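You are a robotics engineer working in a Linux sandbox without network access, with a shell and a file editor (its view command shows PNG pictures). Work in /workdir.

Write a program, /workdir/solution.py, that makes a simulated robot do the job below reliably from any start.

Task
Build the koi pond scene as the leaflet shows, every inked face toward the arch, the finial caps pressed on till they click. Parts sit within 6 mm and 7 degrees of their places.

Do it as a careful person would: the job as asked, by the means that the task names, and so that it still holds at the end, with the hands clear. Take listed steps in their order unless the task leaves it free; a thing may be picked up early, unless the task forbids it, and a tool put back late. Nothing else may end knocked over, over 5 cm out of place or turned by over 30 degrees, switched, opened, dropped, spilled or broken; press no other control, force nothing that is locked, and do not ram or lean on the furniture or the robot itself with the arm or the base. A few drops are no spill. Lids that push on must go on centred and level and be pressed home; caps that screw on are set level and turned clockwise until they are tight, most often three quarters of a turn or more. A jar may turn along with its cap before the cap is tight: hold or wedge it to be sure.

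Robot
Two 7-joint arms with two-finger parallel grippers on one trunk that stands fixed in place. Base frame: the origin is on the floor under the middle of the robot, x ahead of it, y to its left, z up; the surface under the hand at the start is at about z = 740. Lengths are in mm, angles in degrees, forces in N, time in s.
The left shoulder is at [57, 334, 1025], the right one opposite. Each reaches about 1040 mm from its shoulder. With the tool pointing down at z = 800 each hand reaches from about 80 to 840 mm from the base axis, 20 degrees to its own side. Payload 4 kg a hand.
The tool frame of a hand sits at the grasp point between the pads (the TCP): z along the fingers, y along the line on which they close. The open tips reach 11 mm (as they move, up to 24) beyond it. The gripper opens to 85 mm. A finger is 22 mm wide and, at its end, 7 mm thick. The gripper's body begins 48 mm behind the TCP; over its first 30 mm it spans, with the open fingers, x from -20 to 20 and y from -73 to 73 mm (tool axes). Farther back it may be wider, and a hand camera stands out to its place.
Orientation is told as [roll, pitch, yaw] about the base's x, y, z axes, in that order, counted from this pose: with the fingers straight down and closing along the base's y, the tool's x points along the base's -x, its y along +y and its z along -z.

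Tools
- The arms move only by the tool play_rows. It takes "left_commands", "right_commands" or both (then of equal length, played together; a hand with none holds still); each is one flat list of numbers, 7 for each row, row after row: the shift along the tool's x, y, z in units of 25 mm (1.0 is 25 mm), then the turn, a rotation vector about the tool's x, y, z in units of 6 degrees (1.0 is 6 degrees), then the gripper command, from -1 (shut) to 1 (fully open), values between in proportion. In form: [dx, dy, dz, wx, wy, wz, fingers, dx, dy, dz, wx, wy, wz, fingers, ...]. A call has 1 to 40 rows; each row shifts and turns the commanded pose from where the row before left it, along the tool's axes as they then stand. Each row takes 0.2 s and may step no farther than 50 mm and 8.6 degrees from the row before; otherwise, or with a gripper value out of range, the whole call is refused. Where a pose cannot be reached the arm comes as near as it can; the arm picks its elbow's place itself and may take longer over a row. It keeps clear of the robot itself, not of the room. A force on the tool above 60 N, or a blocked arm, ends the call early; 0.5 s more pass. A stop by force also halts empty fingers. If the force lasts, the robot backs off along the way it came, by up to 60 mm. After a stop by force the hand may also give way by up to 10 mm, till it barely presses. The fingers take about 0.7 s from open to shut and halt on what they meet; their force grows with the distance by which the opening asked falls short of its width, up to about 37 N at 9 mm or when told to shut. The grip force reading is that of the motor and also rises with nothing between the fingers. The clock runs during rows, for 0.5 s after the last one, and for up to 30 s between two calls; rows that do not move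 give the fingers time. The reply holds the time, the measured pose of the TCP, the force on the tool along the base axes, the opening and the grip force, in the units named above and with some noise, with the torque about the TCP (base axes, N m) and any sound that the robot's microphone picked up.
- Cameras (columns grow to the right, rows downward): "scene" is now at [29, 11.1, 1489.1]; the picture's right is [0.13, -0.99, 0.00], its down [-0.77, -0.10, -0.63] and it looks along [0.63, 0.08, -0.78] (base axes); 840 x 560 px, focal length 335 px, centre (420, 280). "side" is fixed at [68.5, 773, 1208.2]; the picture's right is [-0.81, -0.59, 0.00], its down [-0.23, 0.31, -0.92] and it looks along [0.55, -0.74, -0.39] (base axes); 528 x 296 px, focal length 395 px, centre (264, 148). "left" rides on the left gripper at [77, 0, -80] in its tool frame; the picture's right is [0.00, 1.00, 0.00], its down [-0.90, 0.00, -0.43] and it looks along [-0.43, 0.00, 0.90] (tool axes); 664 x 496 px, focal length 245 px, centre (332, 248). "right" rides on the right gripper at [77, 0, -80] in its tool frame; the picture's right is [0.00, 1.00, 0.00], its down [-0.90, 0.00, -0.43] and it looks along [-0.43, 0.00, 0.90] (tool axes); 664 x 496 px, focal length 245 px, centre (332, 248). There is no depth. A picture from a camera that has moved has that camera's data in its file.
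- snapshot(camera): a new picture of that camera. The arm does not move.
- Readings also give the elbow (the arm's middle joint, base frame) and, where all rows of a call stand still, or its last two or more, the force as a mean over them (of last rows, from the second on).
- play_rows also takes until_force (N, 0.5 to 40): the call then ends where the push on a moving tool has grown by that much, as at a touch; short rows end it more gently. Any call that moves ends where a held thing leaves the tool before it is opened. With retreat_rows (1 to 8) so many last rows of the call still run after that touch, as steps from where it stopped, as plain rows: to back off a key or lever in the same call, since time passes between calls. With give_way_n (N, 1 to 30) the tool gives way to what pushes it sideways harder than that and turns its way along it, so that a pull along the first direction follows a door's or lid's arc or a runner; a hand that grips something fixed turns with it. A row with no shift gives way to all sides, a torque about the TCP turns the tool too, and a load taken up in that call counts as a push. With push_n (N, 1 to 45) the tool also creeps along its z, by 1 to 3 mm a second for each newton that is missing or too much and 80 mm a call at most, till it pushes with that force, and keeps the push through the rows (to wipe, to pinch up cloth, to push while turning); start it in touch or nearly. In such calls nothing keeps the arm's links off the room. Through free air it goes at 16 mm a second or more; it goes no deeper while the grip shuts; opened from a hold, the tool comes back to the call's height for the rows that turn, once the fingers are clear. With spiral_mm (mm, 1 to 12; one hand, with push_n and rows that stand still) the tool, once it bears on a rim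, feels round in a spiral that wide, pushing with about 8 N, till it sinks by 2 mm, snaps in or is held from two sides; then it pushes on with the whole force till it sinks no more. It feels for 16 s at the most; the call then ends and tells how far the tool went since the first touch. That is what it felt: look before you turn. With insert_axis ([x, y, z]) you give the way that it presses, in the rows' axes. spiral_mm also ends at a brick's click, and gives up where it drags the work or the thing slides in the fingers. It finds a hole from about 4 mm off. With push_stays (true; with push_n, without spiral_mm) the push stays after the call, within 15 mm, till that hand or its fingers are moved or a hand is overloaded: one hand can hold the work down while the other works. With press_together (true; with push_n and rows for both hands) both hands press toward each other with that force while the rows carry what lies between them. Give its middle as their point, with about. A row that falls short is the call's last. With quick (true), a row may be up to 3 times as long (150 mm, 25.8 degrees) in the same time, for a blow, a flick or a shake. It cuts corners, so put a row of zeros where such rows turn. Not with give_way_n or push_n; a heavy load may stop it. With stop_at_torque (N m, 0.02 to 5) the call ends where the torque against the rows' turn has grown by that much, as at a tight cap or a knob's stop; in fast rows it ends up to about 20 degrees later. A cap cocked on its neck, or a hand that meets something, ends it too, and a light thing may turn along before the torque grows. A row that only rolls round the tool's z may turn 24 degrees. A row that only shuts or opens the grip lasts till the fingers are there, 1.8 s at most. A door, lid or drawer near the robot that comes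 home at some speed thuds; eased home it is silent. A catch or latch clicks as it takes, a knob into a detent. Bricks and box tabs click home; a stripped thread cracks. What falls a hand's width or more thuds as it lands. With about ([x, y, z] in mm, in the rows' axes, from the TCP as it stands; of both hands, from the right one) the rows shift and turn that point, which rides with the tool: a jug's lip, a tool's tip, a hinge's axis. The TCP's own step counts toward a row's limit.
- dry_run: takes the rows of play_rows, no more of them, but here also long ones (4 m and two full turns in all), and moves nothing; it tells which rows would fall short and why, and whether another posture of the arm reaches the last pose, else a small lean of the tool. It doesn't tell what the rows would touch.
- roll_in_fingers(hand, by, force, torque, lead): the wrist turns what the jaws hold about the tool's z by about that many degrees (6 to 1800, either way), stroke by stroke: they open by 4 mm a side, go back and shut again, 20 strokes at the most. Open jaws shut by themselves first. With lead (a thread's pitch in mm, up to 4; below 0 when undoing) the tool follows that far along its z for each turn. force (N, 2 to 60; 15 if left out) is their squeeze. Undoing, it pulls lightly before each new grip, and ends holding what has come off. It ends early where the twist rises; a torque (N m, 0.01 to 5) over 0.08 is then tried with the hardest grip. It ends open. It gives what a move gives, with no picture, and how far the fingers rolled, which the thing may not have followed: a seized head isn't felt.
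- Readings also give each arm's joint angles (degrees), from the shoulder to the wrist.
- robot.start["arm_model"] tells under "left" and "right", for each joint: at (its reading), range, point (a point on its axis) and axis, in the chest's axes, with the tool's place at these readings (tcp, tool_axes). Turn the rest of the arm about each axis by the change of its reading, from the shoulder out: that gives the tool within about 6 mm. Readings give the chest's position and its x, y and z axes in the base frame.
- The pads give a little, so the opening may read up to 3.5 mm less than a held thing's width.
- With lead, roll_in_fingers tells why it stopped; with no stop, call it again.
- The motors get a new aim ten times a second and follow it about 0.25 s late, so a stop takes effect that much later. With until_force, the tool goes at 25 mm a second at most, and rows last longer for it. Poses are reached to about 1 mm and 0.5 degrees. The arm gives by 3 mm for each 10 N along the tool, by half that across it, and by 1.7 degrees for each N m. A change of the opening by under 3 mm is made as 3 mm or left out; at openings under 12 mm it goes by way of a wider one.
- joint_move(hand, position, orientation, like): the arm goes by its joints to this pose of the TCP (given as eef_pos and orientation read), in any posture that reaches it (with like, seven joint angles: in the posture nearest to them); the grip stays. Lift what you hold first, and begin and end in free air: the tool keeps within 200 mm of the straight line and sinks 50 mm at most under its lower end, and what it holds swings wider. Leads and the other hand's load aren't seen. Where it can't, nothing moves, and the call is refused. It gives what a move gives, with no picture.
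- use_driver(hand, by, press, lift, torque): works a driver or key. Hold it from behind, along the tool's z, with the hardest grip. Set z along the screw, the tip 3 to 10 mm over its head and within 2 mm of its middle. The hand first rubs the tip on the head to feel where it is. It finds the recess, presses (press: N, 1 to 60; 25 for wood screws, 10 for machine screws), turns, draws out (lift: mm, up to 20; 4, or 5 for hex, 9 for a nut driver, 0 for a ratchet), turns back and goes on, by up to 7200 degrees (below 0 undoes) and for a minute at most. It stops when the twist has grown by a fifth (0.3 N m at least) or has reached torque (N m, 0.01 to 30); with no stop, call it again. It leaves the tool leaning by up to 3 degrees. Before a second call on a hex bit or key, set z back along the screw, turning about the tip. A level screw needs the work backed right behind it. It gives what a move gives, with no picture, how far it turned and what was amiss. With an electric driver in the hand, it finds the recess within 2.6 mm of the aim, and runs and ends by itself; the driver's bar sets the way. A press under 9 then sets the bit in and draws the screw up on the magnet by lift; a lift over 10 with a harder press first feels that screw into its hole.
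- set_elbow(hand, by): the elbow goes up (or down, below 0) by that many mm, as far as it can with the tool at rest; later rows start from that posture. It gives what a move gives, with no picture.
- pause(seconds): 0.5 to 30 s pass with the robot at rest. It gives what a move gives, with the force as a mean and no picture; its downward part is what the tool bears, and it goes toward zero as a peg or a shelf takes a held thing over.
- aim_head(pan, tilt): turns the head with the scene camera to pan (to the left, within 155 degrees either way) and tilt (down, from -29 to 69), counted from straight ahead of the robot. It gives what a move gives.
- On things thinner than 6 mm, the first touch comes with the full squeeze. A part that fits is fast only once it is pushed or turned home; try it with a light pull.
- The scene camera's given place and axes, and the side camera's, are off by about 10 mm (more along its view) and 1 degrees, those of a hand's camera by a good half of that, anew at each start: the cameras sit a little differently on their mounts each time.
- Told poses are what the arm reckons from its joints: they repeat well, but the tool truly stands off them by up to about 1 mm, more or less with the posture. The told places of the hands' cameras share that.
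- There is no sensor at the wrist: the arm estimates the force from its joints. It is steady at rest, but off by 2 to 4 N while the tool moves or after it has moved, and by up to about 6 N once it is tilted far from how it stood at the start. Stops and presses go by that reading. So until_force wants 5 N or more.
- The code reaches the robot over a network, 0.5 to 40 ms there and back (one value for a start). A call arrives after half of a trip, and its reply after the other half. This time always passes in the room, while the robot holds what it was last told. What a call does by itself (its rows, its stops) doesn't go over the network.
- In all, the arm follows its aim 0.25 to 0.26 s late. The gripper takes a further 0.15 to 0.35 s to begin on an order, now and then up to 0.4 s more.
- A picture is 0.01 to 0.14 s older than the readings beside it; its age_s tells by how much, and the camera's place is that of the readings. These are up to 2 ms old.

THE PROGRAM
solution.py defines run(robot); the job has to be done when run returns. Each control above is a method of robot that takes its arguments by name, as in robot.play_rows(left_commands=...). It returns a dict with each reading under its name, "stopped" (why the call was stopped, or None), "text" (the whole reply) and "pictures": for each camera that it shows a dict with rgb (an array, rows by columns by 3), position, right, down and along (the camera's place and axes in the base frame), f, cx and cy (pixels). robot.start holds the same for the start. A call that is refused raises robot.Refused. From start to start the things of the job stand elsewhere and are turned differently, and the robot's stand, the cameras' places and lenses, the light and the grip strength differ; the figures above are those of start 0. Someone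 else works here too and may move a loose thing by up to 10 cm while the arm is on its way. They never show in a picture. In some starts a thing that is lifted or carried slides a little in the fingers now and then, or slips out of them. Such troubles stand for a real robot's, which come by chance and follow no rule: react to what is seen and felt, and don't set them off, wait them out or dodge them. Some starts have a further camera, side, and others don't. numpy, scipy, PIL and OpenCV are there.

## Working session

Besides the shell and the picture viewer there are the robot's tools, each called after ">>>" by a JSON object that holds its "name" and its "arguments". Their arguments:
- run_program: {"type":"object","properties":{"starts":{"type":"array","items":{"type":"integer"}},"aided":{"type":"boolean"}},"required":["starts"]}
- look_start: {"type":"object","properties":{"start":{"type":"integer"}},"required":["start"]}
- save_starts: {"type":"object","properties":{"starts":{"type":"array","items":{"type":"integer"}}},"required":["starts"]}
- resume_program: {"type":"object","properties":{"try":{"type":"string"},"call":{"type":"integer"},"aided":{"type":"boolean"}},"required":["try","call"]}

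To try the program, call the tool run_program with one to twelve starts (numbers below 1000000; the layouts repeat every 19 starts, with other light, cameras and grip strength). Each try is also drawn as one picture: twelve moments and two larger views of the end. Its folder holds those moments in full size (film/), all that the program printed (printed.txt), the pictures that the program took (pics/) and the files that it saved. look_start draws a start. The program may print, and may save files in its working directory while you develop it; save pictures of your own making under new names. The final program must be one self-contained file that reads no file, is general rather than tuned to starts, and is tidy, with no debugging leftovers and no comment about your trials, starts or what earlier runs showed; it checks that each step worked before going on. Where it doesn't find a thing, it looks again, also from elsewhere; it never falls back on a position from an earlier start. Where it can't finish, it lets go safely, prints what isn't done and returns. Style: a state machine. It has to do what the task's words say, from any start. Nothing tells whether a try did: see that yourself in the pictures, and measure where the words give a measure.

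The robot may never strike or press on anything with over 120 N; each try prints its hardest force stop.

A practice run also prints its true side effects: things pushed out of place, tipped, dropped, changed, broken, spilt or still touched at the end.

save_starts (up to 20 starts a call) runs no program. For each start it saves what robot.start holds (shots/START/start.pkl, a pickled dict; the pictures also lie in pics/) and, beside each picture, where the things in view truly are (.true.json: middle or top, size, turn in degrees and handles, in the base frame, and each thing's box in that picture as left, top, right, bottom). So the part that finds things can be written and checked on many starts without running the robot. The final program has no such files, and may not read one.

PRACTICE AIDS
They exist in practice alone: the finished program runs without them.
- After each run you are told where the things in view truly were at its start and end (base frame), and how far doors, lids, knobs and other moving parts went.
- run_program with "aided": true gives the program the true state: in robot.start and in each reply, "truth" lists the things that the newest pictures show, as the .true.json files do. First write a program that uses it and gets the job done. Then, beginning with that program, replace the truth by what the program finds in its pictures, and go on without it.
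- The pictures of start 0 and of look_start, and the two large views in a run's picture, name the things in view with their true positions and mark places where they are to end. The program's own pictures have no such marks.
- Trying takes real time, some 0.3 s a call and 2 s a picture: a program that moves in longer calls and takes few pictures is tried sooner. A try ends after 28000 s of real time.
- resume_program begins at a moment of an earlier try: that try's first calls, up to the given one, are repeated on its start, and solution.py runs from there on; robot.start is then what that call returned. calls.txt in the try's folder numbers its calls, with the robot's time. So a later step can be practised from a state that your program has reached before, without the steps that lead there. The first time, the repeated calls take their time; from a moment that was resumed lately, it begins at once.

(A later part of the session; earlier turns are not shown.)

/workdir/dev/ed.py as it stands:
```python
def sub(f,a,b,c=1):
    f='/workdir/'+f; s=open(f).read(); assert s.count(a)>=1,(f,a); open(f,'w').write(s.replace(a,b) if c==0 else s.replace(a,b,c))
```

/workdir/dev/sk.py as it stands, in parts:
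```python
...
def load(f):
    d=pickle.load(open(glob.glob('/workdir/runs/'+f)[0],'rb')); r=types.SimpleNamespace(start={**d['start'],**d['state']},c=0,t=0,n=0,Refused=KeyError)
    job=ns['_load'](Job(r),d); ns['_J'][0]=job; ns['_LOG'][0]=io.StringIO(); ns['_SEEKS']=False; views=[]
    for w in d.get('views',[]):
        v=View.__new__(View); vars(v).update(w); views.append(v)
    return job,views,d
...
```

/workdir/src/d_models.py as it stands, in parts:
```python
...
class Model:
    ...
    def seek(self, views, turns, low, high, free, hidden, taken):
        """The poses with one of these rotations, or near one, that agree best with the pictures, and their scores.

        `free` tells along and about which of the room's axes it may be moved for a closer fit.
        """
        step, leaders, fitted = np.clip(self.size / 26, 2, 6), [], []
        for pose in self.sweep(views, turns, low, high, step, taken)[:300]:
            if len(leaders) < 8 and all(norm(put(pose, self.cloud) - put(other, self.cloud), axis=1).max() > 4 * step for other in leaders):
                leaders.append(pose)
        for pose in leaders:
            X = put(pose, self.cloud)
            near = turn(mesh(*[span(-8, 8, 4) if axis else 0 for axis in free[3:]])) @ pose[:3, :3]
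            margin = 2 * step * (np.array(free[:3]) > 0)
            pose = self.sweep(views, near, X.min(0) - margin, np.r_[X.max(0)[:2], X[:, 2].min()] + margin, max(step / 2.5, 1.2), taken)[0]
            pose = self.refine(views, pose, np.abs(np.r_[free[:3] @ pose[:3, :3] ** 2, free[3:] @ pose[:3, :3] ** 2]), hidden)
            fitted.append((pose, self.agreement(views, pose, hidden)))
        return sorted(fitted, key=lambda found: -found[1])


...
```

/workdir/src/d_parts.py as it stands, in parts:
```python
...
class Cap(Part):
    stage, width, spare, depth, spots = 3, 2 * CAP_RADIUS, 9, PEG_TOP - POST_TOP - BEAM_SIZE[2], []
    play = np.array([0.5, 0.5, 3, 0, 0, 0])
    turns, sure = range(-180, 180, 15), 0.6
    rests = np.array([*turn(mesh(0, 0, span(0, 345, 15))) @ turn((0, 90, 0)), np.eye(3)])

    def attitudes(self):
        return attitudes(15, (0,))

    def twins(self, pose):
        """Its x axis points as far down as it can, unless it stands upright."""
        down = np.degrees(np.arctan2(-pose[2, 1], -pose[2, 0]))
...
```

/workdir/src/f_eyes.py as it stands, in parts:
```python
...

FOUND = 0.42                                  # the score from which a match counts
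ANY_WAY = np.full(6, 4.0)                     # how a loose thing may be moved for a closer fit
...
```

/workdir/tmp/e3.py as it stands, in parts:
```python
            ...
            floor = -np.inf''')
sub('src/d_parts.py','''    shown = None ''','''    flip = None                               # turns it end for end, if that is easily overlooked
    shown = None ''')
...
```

```bash
cd /workdir/dev; export OMP_NUM_THREADS=1 OPENBLAS_NUM_THREADS=1; PYTHONPATH=.:$PYTHONPATH python - <<'E'
from ed import sub
sub('src/d_models.py','len(leaders) < 8 and','len(leaders) < 12 and')
sub('src/d_parts.py','range(-180, 180, 15), 0.6','range(-180, 180, 15), 0.65')
sub('src/f_eyes.py','FOUND = 0.42 ','FOUND = 0.38 ')
E
cat > dr.py <<'E'
import pickle,sys,glob,re
def calls(run):
    out=[]
    with open(glob.glob('/workdir/runs/%s*/log.pkl'%run)[0],'rb') as f:
        while True:
            try: out.append(pickle.load(f))
            except EOFError: return out
if __name__=='__main__':
    C=calls(sys.argv[1])
    for i in eval(sys.argv[2]):
        n,k,r=C[i]
        if isinstance(r,str): print(i,n,'REFUSED',r); continue
        h='left' if 'left_commands' in k or k.get('hand')=='left' else 'right'
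        print(i,n,h,r['text'][:330].replace('\n',' ') if n=='dry_run' else (r.get('stopped'),r.get(h+'_opening'),[round(x) for x in r.get('left_joint angles',[])],[round(x) for x in r.get('right_joint angles',[])],r.get('left_elbow'),r.get('right_elbow')))
E
python dr.py 020_start22 "list(range(462,470))+list(range(475,481))+[516,517,518,519,520]"; python dr.py 020_start30 "list(range(500,516))+[443,444,664,665,953,954,1053,1054,1055,1056]"
```

```text
462 play_rows left (None, 2.9, [54, 68, 84, 84, 111, -88, -62], [-77, 22, -91, 96, 25, 76, 163], [297.1, 18.1, 1178.0], [82.9, -478.9, 1418.1])
463 play_rows left (None, 2.9, [54, 69, 85, 84, 110, -88, -62], [-77, 22, -91, 96, 25, 76, 163], [298.1, 15.0, 1171.1], [82.9, -478.9, 1418.1])
464 pause right (None, 12.0, [54, 69, 85, 84, 110, -88, -62], [-77, 22, -91, 96, 25, 76, 163], [298.1, 15.0, 1171.1], [82.9, -478.9, 1418.1])
465 snapshot right (None, None, [], [], None, None)
466 dry_run right right hand would fall short: row 1, 2 (row 1: the arm would meet the other arm; short by 236.0 mm and 10.0 degrees; no clear posture reaches the last pose from here; it does with the tool turned by [18.0, -21.0, 12.0] degrees about the base axes)
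467 dry_run right right hand would fall short: row 1, 2, 3 (row 1: the arm would meet the other arm; short by 232.0 mm and 10.0 degrees; no clear posture reaches the last pose from here; it does with the tool turned by [18.0, -21.0, 12.0] degrees about the base axes)
468 dry_run right right hand would fall short: row 1, 2 (row 1: the arm would meet the other arm; short by 240.0 mm and 14.0 degrees; no clear posture reaches the last pose from here; it does with the tool turned by [16.0, -21.0, 14.0] degrees about the base axes)
469 dry_run right right hand would fall short: row 1, 2, 3 (row 1: the arm would meet the other arm; short by 236.0 mm and 14.0 degrees; no clear posture reaches the last pose from here; it does with the tool turned by [16.0, -21.0, 14.0] degrees about the base axes)
475 dry_run right right hand would fall short: row 1, 2, 3 (row 1: the arm would meet the other arm; short by 230.0 mm and 10.0 degrees; no clear posture reaches the last pose from here; it does with the tool turned by [18.0, -21.0, 12.0] degrees about the base axes)
476 joint_move right (None, 12.0, [54, 69, 85, 84, 110, -88, -62], [-21, 6, -35, 104, 40, 75, 80], [298.1, 15.0, 1171.1], [97.1, -351.0, 1443.9])
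477 dry_run right right hand would fall short: row 1, 2, 3 (row 1: the arm would meet the other arm; short by 40.0 mm and 5.0 degrees; no clear posture reaches the last pose from here; it does with the tool turned by [17.0, -21.0, 12.0] degrees about the base axes)
478 dry_run right right hand would fall short: row 1, 2, 3, 4 (row 1: the arm would meet the other arm; short by 36.0 mm and 4.0 degrees; no clear posture reaches the last pose from here; it does with the tool turned by [17.0, -21.0, 12.0] degrees about the base axes)
479 dry_run right right hand would fall short: row 1, 2, 3 (row 1: the arm would meet the other arm; short by 48.0 mm and 6.0 degrees; no clear posture reaches the last pose from here; it does with the tool turned by [16.0, -21.0, 14.0] degrees about the base axes)
480 dry_run right right hand would fall short: row 1, 2, 3, 4 (row 1: the arm would meet the other arm; short by 44.0 mm and 5.0 degrees; no clear posture reaches the last pose from here; it does with the tool turned by [16.0, -21.0, 14.0] degrees about the base axes)
516 play_rows left (None, 2.9, [54, 67, 85, 83, 112, -89, -63], [-72, 36, -106, 96, 40, 86, 145], [296.0, 19.1, 1182.2], [124.0, -563.9, 1369.0])
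517 play_rows left (None, 2.9, [32, 52, 59, 96, 94, -101, -42], [-72, 36, -106, 96, 40, 86, 145], [347.9, 161.9, 1282.0], [124.0, -563.9, 1369.0])
518 dry_run right every row is in reach
519 play_rows right (None, 12.0, [32, 52, 59, 96, 94, -100, -42], [8, 27, -59, 117, 89, 44, 79], [348.2, 161.0, 1280.8], [243.1, -312.0, 1403.0])
520 play_rows right (None, 84.8, [32, 52, 59, 96, 94, -100, -42], [8, 27, -59, 117, 89, 43, 79], [348.1, 161.0, 1282.0], [243.1, -312.0, 1403.0])
500 pause right (None, 85.2, [-49, 72, -64, 100, 9, 40, 91], [-134, -21, -156, 118, -1, 25, 157], [315.0, 638.1, 1157.0], [156.0, -206.9, 1416.0])
501 snapshot right (None, None, [], [], None, None)
502 dry_run right every row is in reach
503 play_rows right (None, 20.0, [-49, 72, -64, 100, 9, 40, 91], [-147, -36, -145, 94, -38, 61, 108], [315.0, 637.6, 1156.0], [263.8, -179.0, 1360.9])
504 play_rows right (None, 20.0, [-49, 72, -64, 100, 9, 40, 91], [-148, -39, -146, 96, -40, 57, 110], [315.1, 638.0, 1157.0], [278.3, -173.0, 1349.1])
505 play_rows right (None, 20.0, [-49, 72, -64, 100, 9, 40, 91], [-148, -41, -146, 97, -43, 54, 112], [315.1, 638.0, 1157.0], [287.1, -168.0, 1340.0])
506 play_rows right (None, 2.8, [-49, 72, -64, 100, 9, 40, 91], [-148, -41, -146, 97, -43, 54, 112], [315.1, 638.0, 1157.0], [288.0, -168.2, 1339.9])
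507 play_rows right (None, 0.0, [-49, 72, -64, 100, 9, 40, 91], [-147, -39, -145, 96, -41, 57, 110], [315.1, 638.0, 1157.0], [277.0, -170.0, 1348.2])
508 dry_run right every row is in reach
509 play_rows right ('stopped in row 1 (right hand): the held thing left the tool; the commanded pose is now the measured one', 0.0, [-49, 72, -64, 100, 9, 40, 91], [-147, -39, -145, 96, -41, 57, 110], [315.1, 638.0, 1157.0], [277.0, -170.0, 1348.2])
510 dry_run right every row is in reach
511 play_rows right (None, 0.0, [-49, 72, -64, 100, 9, 40, 91], [-146, -37, -143, 94, -39, 61, 108], [315.1, 637.9, 1155.9], [262.1, -172.2, 1359.2])
512 play_rows right (None, 0.0, [-49, 72, -64, 100, 9, 40, 91], [-155, -48, -158, 63, -18, 90, 176], [315.1, 638.0, 1156.8], [336.0, -180.0, 1305.9])
513 play_rows right (None, 85.2, [-49, 72, -64, 100, 9, 40, 91], [-155, -48, -158, 62, -18, 90, 176], [315.1, 638.0, 1156.8], [336.1, -179.9, 1305.3])
514 pause right (None, 85.2, [-49, 72, -64, 100, 9, 40, 91], [-155, -48, -158, 62, -18, 90, 176], [315.1, 638.0, 1156.8], [336.1, -179.9, 1305.3])
515 snapshot right (None, None, [], [], None, None)
443 dry_run left left hand would fall short: row 2, 3, 4 (row 2: joint 3, 7 at its end (1 is at the shoulder); short by 61.0 mm and 4.0 degrees; another posture of the arm reaches the last pose)
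444 dry_run left left hand would fall short: row 1, 2 (row 1: joint 3, 7 at its end (1 is at the shoulder); short by 65.0 mm and 4.0 degrees; another posture of the arm reaches the last pose)
664 dry_run left left hand would fall short: row 2, 3, 4 (row 2: joint 1, 3, 7 at its end (1 is at the shoulder); short by 56.0 mm and 4.0 degrees; another posture of the arm reaches the last pose)
665 dry_run left left hand would fall short: row 1, 2 (row 1: joint 3, 7 at its end (1 is at the shoulder); short by 61.0 mm and 4.0 degrees; another posture of the arm reaches the last pose)
953 snapshot right (None, None, [], [], None, None)
954 dry_run left left hand would fall short: row 1, 2 (row 1: the arm would meet the other arm; short by 83.0 mm and 7.0 degrees; no clear posture reaches the last pose from here; it does with the tool turned by [4.0, -15.0, 0.0] degrees about the base axes)
1053 dry_run right right hand would fall short: row 3, 4, 5, 6, 7 (row 3: joint 3, 7 at its end (1 is at the shoulder); short by 36.0 mm and 40.0 degrees; another posture of the arm reaches the last pose)
1054 dry_run right every row is in reach
1055 play_rows right (None, 2.8, [-114, 22, -120, 106, 20, 75, 170], [-137, 5, -122, 102, -5, 82, 107], [-14.1, 460.9, 1418.0], [25.0, -342.1, 1444.0])
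1056 joint_move REFUSED it found no way there; nothing moved
```

```bash
cd /workdir/dev; cat > dq.py <<'E'
from dr import *
import numpy as np
C=calls(sys.argv[1]); h=sys.argv[2]; last=None; a,b=map(int,sys.argv[3:5])
for i,(n,k,r) in enumerate(C):
    if isinstance(r,str) or h+'_elbow' not in r or not a<=i<=b: continue
    q=np.array(r[h+'_joint angles'])
    if last is None or np.abs(q-last).max()>35 or n=='joint_move' and k['hand']==h:
        last=q; print(i,'S' if n=='joint_move' else '',*q.round().astype(int),'| e',*np.round(r[h+'_elbow']).astype(int),'| p',*np.round(r[h+'_eef_pos']).astype(int),'| o',*np.round(r[h+'_orientation']).astype(int))
E
python dq.py 020_start22 left 0 480; echo; python dq.py 020_start30 right 330 520; python dr.py 020_start22 "[185,]" ; python - <<'E'
from dr import *
C=calls('020_start22'); print(C[463][2]['text'])
E
```

```text
0  -27 21 -66 89 19 82 140 | e 183 403 1421 | p 416 196 1072 | o 0 0 0
2 S -80 27 -101 98 30 79 156 | e 81 514 1403 | p 418 380 1090 | o 0 -10 0
52  -10 47 -60 78 43 76 128 | e 360 390 1314 | p 566 151 940 | o 0 -3 0
56  -42 54 -83 102 57 57 176 | e 301 562 1280 | p 548 231 925 | o 0 -20 -50
60  30 31 -13 109 58 40 73 | e 249 225 1386 | p 524 118 881 | o 0 -30 20
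64  5 28 -20 129 132 17 46 | e 258 319 1396 | p 529 174 862 | o 0 -35 -15
68  37 8 56 116 161 -41 30 | e 116 299 1441 | p 472 399 988 | o 0 -20 0
72  9 55 40 80 105 -94 -42 | e 405 283 1262 | p 616 210 895 | o 0 50 90
80  32 5 58 97 171 -72 28 | e 98 316 1444 | p 433 451 1088 | o 0 -10 0
160  43 25 29 123 148 -2 12 | e 195 214 1406 | p 560 210 900 | o 0 -35 0
180  33 4 59 97 171 -71 28 | e 95 317 1444 | p 432 450 1088 | o 0 -11 0
200  66 38 39 118 144 6 -3 | e 176 91 1352 | p 575 90 873 | o 0 -43 0
215  0 23 14 110 154 -26 34 | e 225 337 1412 | p 576 405 919 | o 0 -24 0
221  -8 59 33 37 134 -98 -64 | e 416 389 1241 | p 700 422 941 | o 0 20 90
250  4 43 27 65 155 -68 -5 | e 348 313 1331 | p 692 404 951 | o -7 -8 29
251  5 23 22 101 159 -40 27 | e 227 320 1411 | p 583 405 952 | o 0 -20 0
257  -30 71 21 33 123 -110 -53 | e 403 532 1161 | p 639 498 890 | o 1 48 91
266  -5 54 19 68 120 -87 -53 | e 398 363 1273 | p 651 243 912 | o 0 48 90
294  0 4 23 96 174 -72 24 | e 90 336 1444 | p 432 451 1089 | o 0 -10 0
302  46 29 23 133 154 20 -2 | e 208 184 1391 | p 536 183 872 | o 0 -43 0
346  12 23 31 117 142 -28 47 | e 227 302 1410 | p 524 403 892 | o 0 -20 0
350  -29 68 26 52 121 -109 -36 | e 399 526 1178 | p 580 494 860 | o 0 54 90
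356  -5 56 22 87 113 -84 -32 | e 410 367 1255 | p 578 240 838 | o 0 54 91
392  5 4 29 96 173 -72 25 | e 93 333 1444 | p 433 451 1089 | o 0 -10 0
401  84 47 90 135 87 -40 66 | e 102 22 1308 | p 484 200 897 | o 0 -35 0
447  41 38 82 128 109 -53 84 | e 267 163 1351 | p 464 403 883 | o 0 -20 0
451  32 63 85 100 115 -84 -25 | e 387 140 1210 | p 520 406 847 | o 0 2 90
462  54 68 84 84 111 -88 -62 | e 297 18 1178 | p 577 151 848 | o 0 2 90

330  37 46 -36 90 74 58 72 | e 305 -155 1319 | p 505 102 885 | o 0 -35 0
352  43 -16 41 109 11 73 175 | e -17 -411 1430 | p 348 -378 1088 | o 0 -10 0
360  75 39 20 96 33 33 93 | e 136 -72 1348 | p 466 102 883 | o 0 -35 0
373  17 15 -1 123 14 24 151 | e 164 -305 1432 | p 468 -232 908 | o 0 -20 0
377  11 31 11 97 -22 55 102 | e 275 -294 1385 | p 525 -237 892 | o 0 12 -90
387  44 46 10 50 -18 77 56 | e 282 -125 1318 | p 533 129 983 | o 0 12 -90
407  35 31 3 92 8 47 118 | e 238 -210 1387 | p 533 -64 918 | o 5 -13 -24
414  36 37 14 84 -14 58 73 | e 270 -186 1360 | p 524 -66 893 | o 0 4 -90
454  -1 19 8 87 -4 68 163 | e 199 -337 1422 | p 534 -380 1030 | o 3 -6 -27
455  -109 23 -121 107 22 76 164 | e -6 -476 1414 | p 347 -379 1086 | o 0 -10 0
486  -90 -44 -137 99 3 27 117 | e 43 -34 1324 | p 428 100 876 | o 0 -35 0
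499  -134 -21 -156 118 -1 25 157 | e 156 -207 1416 | p 467 -148 895 | o 0 -20 0
503  -147 -36 -145 94 -38 61 108 | e 264 -179 1361 | p 524 -154 888 | o 0 12 -90
512  -155 -48 -158 63 -18 90 176 | e 336 -180 1306 | p 541 -146 914 | o 0 17 0
185 joint_move right (None, 84.8, [33, 4, 59, 97, 171, -72, 28], [-44, 3, -30, 98, -12, 70, 58], [97.0, 316.0, 1444.0], [69.9, -348.0, 1445.0])
time_s: 628.5
left_eef_pos: [576.7, 151.1, 841.6]
left_orientation: [-0.1, 1.9, 90.0]
left_wrist_force: [2.0, 0.3, 0.7]
left_ft_torque: [-0.03, 0.26, 0.08]
left_opening: 2.9
left_grasp_force: 27.0
left_joint angles: [54.5, 68.9, 85.0, 84.0, 109.9, -88.3, -61.8]
left_elbow: [298.1, 15.0, 1171.1]
right_eef_pos: [434.4, -382.3, 1088.4]
right_orientation: [0.2, -9.9, 0.2]
right_wrist_force: [-0.7, 0.0, -0.3]
right_ft_torque: [0.12, -0.07, 0.1]
right_opening: 12.0
right_grasp_force: 0.1
right_joint angles: [-76.8, 21.8, -91.4, 95.8, 24.6, 75.5, 163.1]
right_elbow: [82.9, -478.9, 1418.1]
left joints allow a turn about the tool's z of: [280.0, -110.0]
chest position: [-0.1, 0.1, 1024.9]
chest axes: [[1.0, 0.0, 0.0], [0.0, 1.0, 0.0], [0.0, 0.0, 1.0]]
head pan, tilt: [11.6, 49.2]
```

```bash
cd /workdir/dev; python nl.py 020_start30 507 602 | sed 's/no route right//g; s/slack [0-9]*//g' | cut -c1-1800;  python dr.py 020_start30 "[516,517,521,522,523,526,527,528,531,540,541,545]" | cut -c1-260; python nl.py 020_start30 808 905 f | sed 's/no route right//g; s/slack [0-9]*//g' | cut -c1-1500;  python nl.py 020_start30 1363 1375 f;python nl.py 020_start30 303 334 fmg
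```

```text
507 RECOVER yellow koi the yellow koi slipped out
507 LOCATE yellow koi | right {} stopped in row 1 (right hand): the held thing left the tool;  [] F [-2.0, -0.5, 0.0] op 0.0 z 857.4 |  [-30 -307 160]  |  [-19 -292 137]  |  [-40 -322 184]  |  [-41 -323 149]  |  [-18 -289 169]  |  [-30 -307 160]  |  [-19 -292 137]  |  [-40 -322 184]  |  [-41 -323 149]  |  [-18 -289 169]  |  [-214 -480 320]  |  [-199 -480 320]  |  [-185 -480 320]  |  [-165 -480 320]  | SWING right |  [-30 -189 160]  |  [-19 -204 137]  |  [-40 -174 184]  |  [-41 -173 149]  |  [-18 -207 169]  | SWING right | seek yellow koi 4 0.56 [12 -250 -3.3 -0.7 -1.1 0.2] low 3.1 | PLAN@574 | plan right faces w 3.0 off 0 tips [0 0.2 54] z [0 0 -1] part [12 -250 -3.3 -0.7 -1.1 0.2] | PICK@574 | CONSIDER@579 | CARRY@579 | ALIGN@584 0.73 | INSERT@591 0.70 | RELEASE@599 | CHECK@601
516 dry_run right right hand would fall short: row 1, 2, 3 (row 1: joint 3, 7 at its end (1 is at the shoulder); short by 30.0 mm and 22.0 degrees; another posture of the arm reaches the last pose)
517 dry_run right right hand would fall short: row 2, 3, 4, 5 (row 2: joint 3, 7 at its end (1 is at the shoulder); short by 30.0 mm and 22.0 degrees; another posture of the arm reaches the last pose)
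521 dry_run right right hand would fall short: row 2, 3, 4 (row 2: joint 3, 7 at its end (1 is at the shoulder); short by 38.0 mm and 22.0 degrees; another posture of the arm reaches the last pose)
522 dry_run right right hand would fall short: row 1, 2, 3 (row 1: joint 3, 7 at its end (1 is at the shoulder); short by 38.0 mm and 24.0 degrees; another posture of the arm reaches the last pose)
523 dry_run right right hand would fall short: row 2, 3, 4, 5 (row 2: joint 3, 7 at its end (1 is at the shoulder); short by 38.0 mm and 24.0 degrees; another posture of the arm reaches the last pose)
526 dry_run left every row is in reach
527 play_rows left (None, 12.0, [-50, 70, -66, 100, 7, 43, 90], [-155, -48, -158, 62, -18, 90, 176], [307.1, 636.1, 1175.9], [336.1, -179.9, 1305.3])
528 play_rows left (None, 12.0, [-90, 39, -122, 106, 38, 89, 144], [-155, -48, -158, 62, -19, 90, 176], [47.0, 590.0, 1355.9], [336.1, -179.0, 1305.1])
531 dry_run right right hand would fall short: row 1, 2, 3 (row 1: joint 3, 7 at its end (1 is at the shoulder); short by 24.0 mm and 22.0 degrees; another posture of the arm reaches the last pose)
540 dry_run right right hand would fall short: row 2, 3 (row 2: joint 3, 7 at its end (1 is at the shoulder); short by 198.0 mm and 1.0 degrees; another posture of the arm reaches the last pose)
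541 dry_run right right hand would fall short: row 1, 2 (row 1: joint 3, 7 at its end (1 is at the shoulder); short by 186.0 mm and 4.0 degrees; another posture of the arm reaches the last pose)
545 dry_run right right hand would fall short: row 1, 2 (row 1: joint 3, 7 at its end (1 is at the shoulder); short by 162.0 mm and 13.0 degrees; another posture of the arm reaches the last pose)
 | SWING right
808 RECOVER left lily the left lily slipped out
808 LOCATE left lily | seek lily 4 0.15 [-134 -327 44 151 -16 52] low 29.5 | seek lily 4 0.16 [-138 -324 75 94 -31 37] low 74.3
825 SEARCH left lily |  [-351 -567 154]  |  [-344 -548 166]  |  [-373 -556 154]  |  [-372 -554 189]  |  [-386 -573 174]  | SWING right |  [-488 -522 109]  |  [-342 -442 208]  |  [-359 -365 221]  |  [-328 -359 174]  |  [-369 -404 235]  |  [-326 -382 189]  | SWING right | seek lily 4 0.19 [-209 -365 25 -44 -89 147] low 33.3 | seek lily 4 0.12 [-210 -435 71 -108 26 -65] low 66.6 | seek lily 4 0.70 [-77 -279 3.2 141 12 -84] low 1.5 | PLAN@890 | plan left edges w 16.0 off 0 tips [-1.5 0 -14] z [0.5 0 -0.9] part [-77 -279 3.2 141 12 -84] | PICK@890 | no route left [-106 -274 84]  | SWING left | grip left 33.0 32.8 0.0 0.71 | left {'until_force': 6} None [] F [-2.8, -0.6, -0.1] op 32.8 z 794.9 | grip left 0 16.0 29.6 | CONSIDER@905
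905 PRESENT left lily
 | seek post 4 0.70 [87 -229 -5.4 -1.2 0.2 98] low 0.9 | PLAN@1363 | plan right usual w 14.0 off 0 tips [0 0 80] z [0 0.1 -1] part [87 -229 -5.4 -0.9 -0.6 8.4] | PICK@1363 0.47 | right {'until_force': 12} None [] F [0.0, -0.6, 1.7] op 31.6 z 868.2 | grip right 0 18.8 29.8 | grip right 31.0 30.8 0.0
1374 RECOVER right post the fingers missed the right post
1374 LOCATE right post
 | ALIGN@303 | match sky 1 0.45 [76 1.2 25 0.7 0 0] | match sky 1 0.45 [76 1.1 25 0.5 0 0] | gauge slide [0 2 -2.5 0.7 0 -0] at [0.1 1.1 25 0.5 0 0] | INSERT@311 | left {'until_force': 6} stopped in row 6 (left hand): the force on the tool changed by as much as was asked; the c [] F [1.0, -1.9, -0.9] op 2.8 z 905.1 | ALIGN@314 | match sky 1 0.56 [76 -0.1 27 0.2 -0.1 0.1] | gauge slide [0 2.1 -2.5 0.8 0 -0] at [0.4 -0.1 27 0.2 -0.1 0.1] | INSERT@318 | left {'until_force': 6} stopped in row 6 (left hand): the force on the tool changed by as much as was asked; the c [] F [-1.3, -0.5, -1.8] op 3.2 z 904.9 | ALIGN@322 | match sky 1 0.53 [78 -0.3 27 0 -0.1 0.1] | gauge slide [0 2 -2.5 0.8 0 -0] at [2 -0.3 27 0 -0.1 0.1] | INSERT@326 | left {'until_force': 6} None [] F [0.8, -1.5, 2.0] op 2.8 z 891.2 | match sky 1 0.53 [75 0.7 0.6 -0.2 -0.1 -0] | gauge slide [0 1.9 -2.3 0.6 0 -0] at [-1.1 0.7 0.6 -0.2 -0.1 -0] | RELEASE@332 | grip left 12.3 12.0 0.0 | CHECK@334
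```

```bash
cd /workdir; ls; wc -l src/*.py; ls runs | tail -5; ps aux | grep -c fake.py
```

```text
dev
pics
runs
shots
solution.py
src
start0
tmp
   109 src/a_geo.py
   253 src/b_vis.py
   199 src/c_arm.py
   298 src/d_models.py
   275 src/d_parts.py
   406 src/e_scene.py
   146 src/f_eyes.py
   421 src/g_job.py
  2107 total
019_start11
019_start15
019_start3
020_start22
020_start30
1
```

```bash
cd /workdir; cat src/a_geo.py src/c_arm.py
```

```text
"""Builds the koi pond scene with two arms.

Lengths are in mm, angles in degrees. Poses are 4x4 matrices in the robot's base frame.
One hand carries a part while the camera of the other hand measures how it hangs over its place.
"""
import collections
import functools
import itertools
from types import SimpleNamespace

import cv2
import numpy as np
from scipy.spatial import ConvexHull, cKDTree
from scipy.spatial.transform import Rotation

inv = np.linalg.inv
norm = np.linalg.norm


# ---------------------------------------------------------------- geometry

def turn(v):
    """Rotation matrix (or matrices) of a rotation vector."""
    return Rotation.from_rotvec(np.array(v, float), degrees=True).as_matrix()


def turn_of(R):
    """Rotation vector of a rotation matrix or a pose."""
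    return Rotation.from_matrix(R[:3, :3]).as_rotvec(degrees=True)


def frame(p=(0, 0, 0), R=np.eye(3)):
    T = np.eye(4)
    T[:3, :3], T[:3, 3] = R, p
    return T


def twist(v):
    """Pose (or poses) of a shift v[:3] and a rotation vector v[3:]."""
    v = np.asarray(v, float)
    T = np.zeros(v.shape[:-1] + (4, 4))
    T[..., :3, :3], T[..., :3, 3], T[..., 3, 3] = turn(v[..., 3:]), v[..., :3], 1
    return T


def shift(x=0.0, y=0.0, z=0.0):
    return frame((x, y, z))


def spin(x=0.0, y=0.0, z=0.0):
    return frame(R=turn((x, y, z)))


def put(T, X):
    """Points X as seen from outside the frame (or frames) T."""
    return np.asarray(X, float) @ np.swapaxes(T[..., :3, :3], -1, -2) + (T[..., None, :3, 3] if T.ndim > 2 else T[:3, 3])


def unit(v):
    return v / np.maximum(norm(v, axis=-1, keepdims=True), 1e-9)


def span(low, high, step):
    return np.linspace(low, high, int(round((high - low) / step)) + 1)


def mesh(*axes):
    """All combinations of the values on the axes, one to a row."""
    return np.stack(np.meshgrid(*[np.atleast_1d(a).astype(float) for a in axes], indexing='ij'), -1).reshape(-1, len(axes))


def between(A, B, t):
    """The pose that share of the way from A to B."""
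    return frame(A[:3, 3] + t * (B[:3, 3] - A[:3, 3]), A[:3, :3] @ turn(t * turn_of(inv(A) @ B)))


def apart(A, B):
    """The distance and the angle between two poses."""
    return norm(A[:3, 3] - B[:3, 3]), norm(turn_of(inv(A) @ B))


def box_cloud(box, step):
    """Points on a box, which is given by its low and its high corner."""
    X = mesh(*[span(low, high, min(step, high - low)) for low, high in zip(*box)])
    return X[((X == box[0]) | (X == box[1])).any(1)]


def box_gap(boxes, X, most):
    """The least distance from points to boxes, up to a bound; it is below 0 if a point lies within."""
    X = X[((X > boxes[:, 0].min(0) - most) & (X < boxes[:, 1].max(0) + most)).all(1)]
    outside = np.maximum(boxes[:, :1] - X, X - boxes[:, 1:])
    return (norm(np.maximum(outside, 0), axis=2) + np.minimum(outside.max(2), 0)).min(initial=most)


def boxes_hide(boxes, eye, X):
    """Which of the points lie behind any of the boxes."""
    d = np.where(np.abs(X - eye) < 1e-6, 1e-6, X - eye)
    a, b = (boxes[:, :1] - eye) / d, (boxes[:, 1:] - eye) / d
    near, far = np.minimum(a, b).max(2), np.maximum(a, b).min(2)
    return ((near < far) & (near > 0) & (near < 1)).any(0)


DOWN = frame(R=np.diag([-1.0, 1.0, -1.0]))    # the tool with its fingers straight down


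class Trouble(Exception):
    """A step did not work."""


# ---------------------------------------------------------------- arms

TIP = 24.0                                    # from the grasp point to the shut fingertips
OPEN = 85.0
WRIST = 309.0                                 # from the grasp point back to the wrist's centre
REACH = (270.0, 734.0)                        # usable distances from the shoulder to the wrist's centre
CAMERA = frame((77, 0, -80), turn((0, -25.3, 0)) @ turn((0, 0, 90)))   # a hand camera in the tool frame
EASY = np.array([-5.0, 35, -40, 80, 25, 70, 120])                      # joint angles with the elbow up and out


def tip_at(opening):
    """How far the fingertips reach beyond the grasp point; they swing on links of 57 mm."""
    return TIP - 57 + np.sqrt(57 ** 2 - (opening / 2 - 6) ** 2)


def hand_boxes(opening):
    """Boxes that hold the hand, as their low and high corners in the tool frame."""
    h, tip = opening / 2, tip_at(opening)
    boxes = [((-20, -40, -80), (20, 40, -48)), ((-38, -45, -120), (38, 45, -80)), ((38, -47, -122), (100, 47, -78)),
             ((-47, -47, -165), (80, 47, -120)), ((-50, -50, -360), (50, 50, -165))]
    for x, inner, outer, back, front in ((11, h, h + 7.5, tip - 38, tip), (7.5, h, h + 13, tip - 38, tip - 4),
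                                         (15, h, h + 28, tip - 44, tip - 38), (20, 0.7 * h, h + 36, tip - 54, tip - 44),
                                         (20, 0.5 * h, h + 41, tip - 65, tip - 54), (20, 0.3 * h, h + 48, tip - 77, tip - 65),
                                         (20, 0, 62 + 0.26 * h, -80, tip - 77)):
        outer = min(outer, 73)
        boxes += [((-x, inner, back), (x, outer, front)), ((-x, -outer, back), (x, -inner, front))]
    return np.array(boxes, float)


def hand_cloud(opening, step, margin=0):
    return np.vstack([box_cloud(box + [[-margin], [margin]], step) for box in hand_boxes(opening)])


def looking(point, distance, elevation, azimuth):
    """The tool pose at which the hand camera faces a point; at azimuth 0 it looks along x."""
    level = frame(R=np.array([[0, 0, 1], [1, 0, 0], [0, 1, 0]], float))
    return frame(point) @ spin(z=azimuth) @ spin(y=elevation) @ shift(-distance) @ level @ inv(CAMERA)


class Arm:
    """One arm: its readings, its calibrated pose and its moves."""

    def __init__(self, rig, name):
        self.rig, self.name = rig, name
        self.side = 1 if name == 'left' else -1
        self.model = {key: np.array(rig.robot.start['arm_model'][name][key], float)
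                      for key in ('at', 'range', 'point', 'axis', 'tcp', 'tool_axes')}
        self.chest = frame(rig.state['chest position'], np.array(rig.state['chest axes'], float).T)
        self.aim = self.told
        self.width = self.opening             # the opening that is asked for

    def read(self, key):
        return np.array(self.rig.state[f'{self.name}_{key}'], float)

    @property
    def opening(self):
        return float(self.read('opening'))

    @property
    def told(self):
        R = Rotation.from_euler('xyz', self.read('orientation'), degrees=True).as_matrix()
        return frame(self.read('eef_pos'), R) @ DOWN

    @property
    def error(self):
        """What turns a told pose into the true one, in the present posture."""
        return self.rig.tracker.arm_error(self)

    @property
    def pose(self):
        return self.error @ self.told

    def chain(self, q):
        """The tool's pose at these joint angles, a point on each joint's axis, and the axes."""
        T, points, axes = self.chest, [], []
        turns = turn(unit(self.model['axis']) * (q - self.model['at'])[:, None])
        for point, axis, R in zip(self.model['point'], unit(self.model['axis']), turns):
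            points.append(put(T, point))
            axes.append(T[:3, :3] @ axis)
            T = T @ frame(point - R @ point, R)
        return T @ frame(self.model['tcp'], self.model['tool_axes'].T), np.array(points), np.array(axes)

    def joints(self):
        return self.chain(self.read('joint angles'))[1:]

    def posture(self, T, q):
        """Joint angles near q that reach a pose, and how many degrees they keep from their limits; -1 if there are none."""
        low, high = self.model['range'].T
        for k in range(40):
            tool, points, axes = self.chain(q)
            miss = np.r_[T[:3, 3] - tool[:3, 3], 5 * turn_of(T @ inv(tool))]
            if k > 8 and norm(miss) < 1:
                return q, np.minimum(q - low, high - q).min()
            J = np.vstack([np.radians(np.cross(axes, tool[:3, 3] - points)).T, 5 * axes.T])
            undo = J.T @ inv(J @ J.T + 0.02 * np.eye(6))
            ease = np.clip(low + 30 - q, 0, None) - np.clip(q - high + 30, 0, None) + (EASY - q) * np.eye(7)[2] * 0.3
            step = undo @ miss + (ease - undo @ J @ ease) * (k < 20)
            q = np.clip(q + step / max(1, np.abs(step).max() / 25), low, high)
        return q, -1.0

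    def best_posture(self, T):
        """The posture with the elbow up that reaches a pose most easily."""
        seeds = [np.r_[EASY[:4], wrist] for wrist in ((25, 70, 120), (25, 70, 0), (25, 70, -120), (-60, -50, 120), (-60, -50, -60))]
        return max((self.posture(T, q) for q in seeds), key=lambda found: min(found[1], 25) - 0.03 * norm((found[0] - EASY)[:6]))

    def slack(self, T):
        """How far the wrist stays inside its reach at this tool pose."""
        distance = norm(put(T, (0, 0, -WRIST)) - put(self.chest, (57, 334 * self.side, 0)))
        return min(distance - REACH[0], REACH[1] - distance)

    def rows(self, start, targets, step, angle):
        """Rows that lead the tool along straight lines through told poses."""
        rows = []
        for target in targets:
            d, w = target[:3, 3] - start[:3, 3], turn_of(inv(start) @ target)
            n = int(max(1, np.ceil(norm(d) / step), np.ceil(norm(w) / angle)))
            for i in range(n):
                R = start[:3, :3] @ turn(w * i / n)
                rows.append([*(R.T @ d / n / 25), *(w / n / 6), np.clip(2 * self.width / OPEN - 1, -1, 1)])
            start = target
        return rows

    def commands(self, rows):
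        return {f'{self.name}_commands': [float(v) for row in rows for v in row]}

    def play(self, rows, **options):
        """Plays rows; False if the robot stopped them."""
        for i in range(0, len(rows), 40):
            if self.rig.call('play_rows', **self.commands(rows[i:i + 40]), **options)['stopped']:
                self.aim = self.told
                return False
        return True

    def go(self, target, step=40.0, angle=8.0, **options):
        """Moves straight to a true pose; False if the robot stopped on the way or fell short."""
        target = inv(self.error) @ target
        rows, self.aim = self.rows(self.aim, [target], step, angle), target
        done = self.play(rows, **options)
        distance, angle = apart(self.aim, self.told)
        if distance > 5 or angle > 2.5:
            self.aim = self.told
            return False
        return done

    def steer(self, target, **options):
        """Like go, but makes up for how far the arm now stands off its aim."""
        self.aim = self.told
        return self.go(target, **options)

    def swing(self, target, like):
        """Goes to a pose by the joints, into a posture like the given one."""
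        angles = Rotation.from_matrix((target @ DOWN)[:3, :3]).as_euler('xyz', degrees=True)
        try:
            stopped = self.rig.call('joint_move', hand=self.name, position=target[:3, 3].tolist(),
                                    orientation=angles.tolist(), like=[float(v) for v in like])['stopped']
        except self.rig.robot.Refused:
            return False
        self.aim = self.told
        return not stopped

    def can_go(self, targets):
        if min(self.slack(T) for T in targets) < -2:
            return False
        try:
            return 'fall short' not in self.rig.robot.dry_run(**self.commands(self.rows(self.aim, targets, 1000, 45)))['text']
        except self.rig.robot.Refused:
            return False

    def grip(self, width):
        self.width = width
        self.play(self.rows(self.aim, [self.aim] * 2, 1, 1))

    def look(self):
        """A picture from this hand, which also refines the calibration and the base's place."""
        self.rig.call('pause', seconds=0.5)
        view = View(self.rig.robot.snapshot(camera=self.name)['pictures'][self.name])
        view.hands = [(inv(arm.pose), hand_boxes(arm.opening)) for arm in self.rig.arms]
        self.rig.tracker.update(self, view)
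        return view


class Rig:
    """The robot with its latest readings."""

    def __init__(self, robot):
        self.robot, self.state = robot, robot.start
        self.left, self.right = self.arms = Arm(self, 'left'), Arm(self, 'right')
        self.tracker = Tracker()
        self.clicks = 0

    def call(self, tool, **arguments):
        self.state = getattr(self.robot, tool)(**arguments)
        self.clicks += any(sound in self.state['text'] for sound in ('click', 'snap'))
        return self.state

    def other(self, arm):
        return self.right if arm is self.left else self.left
```

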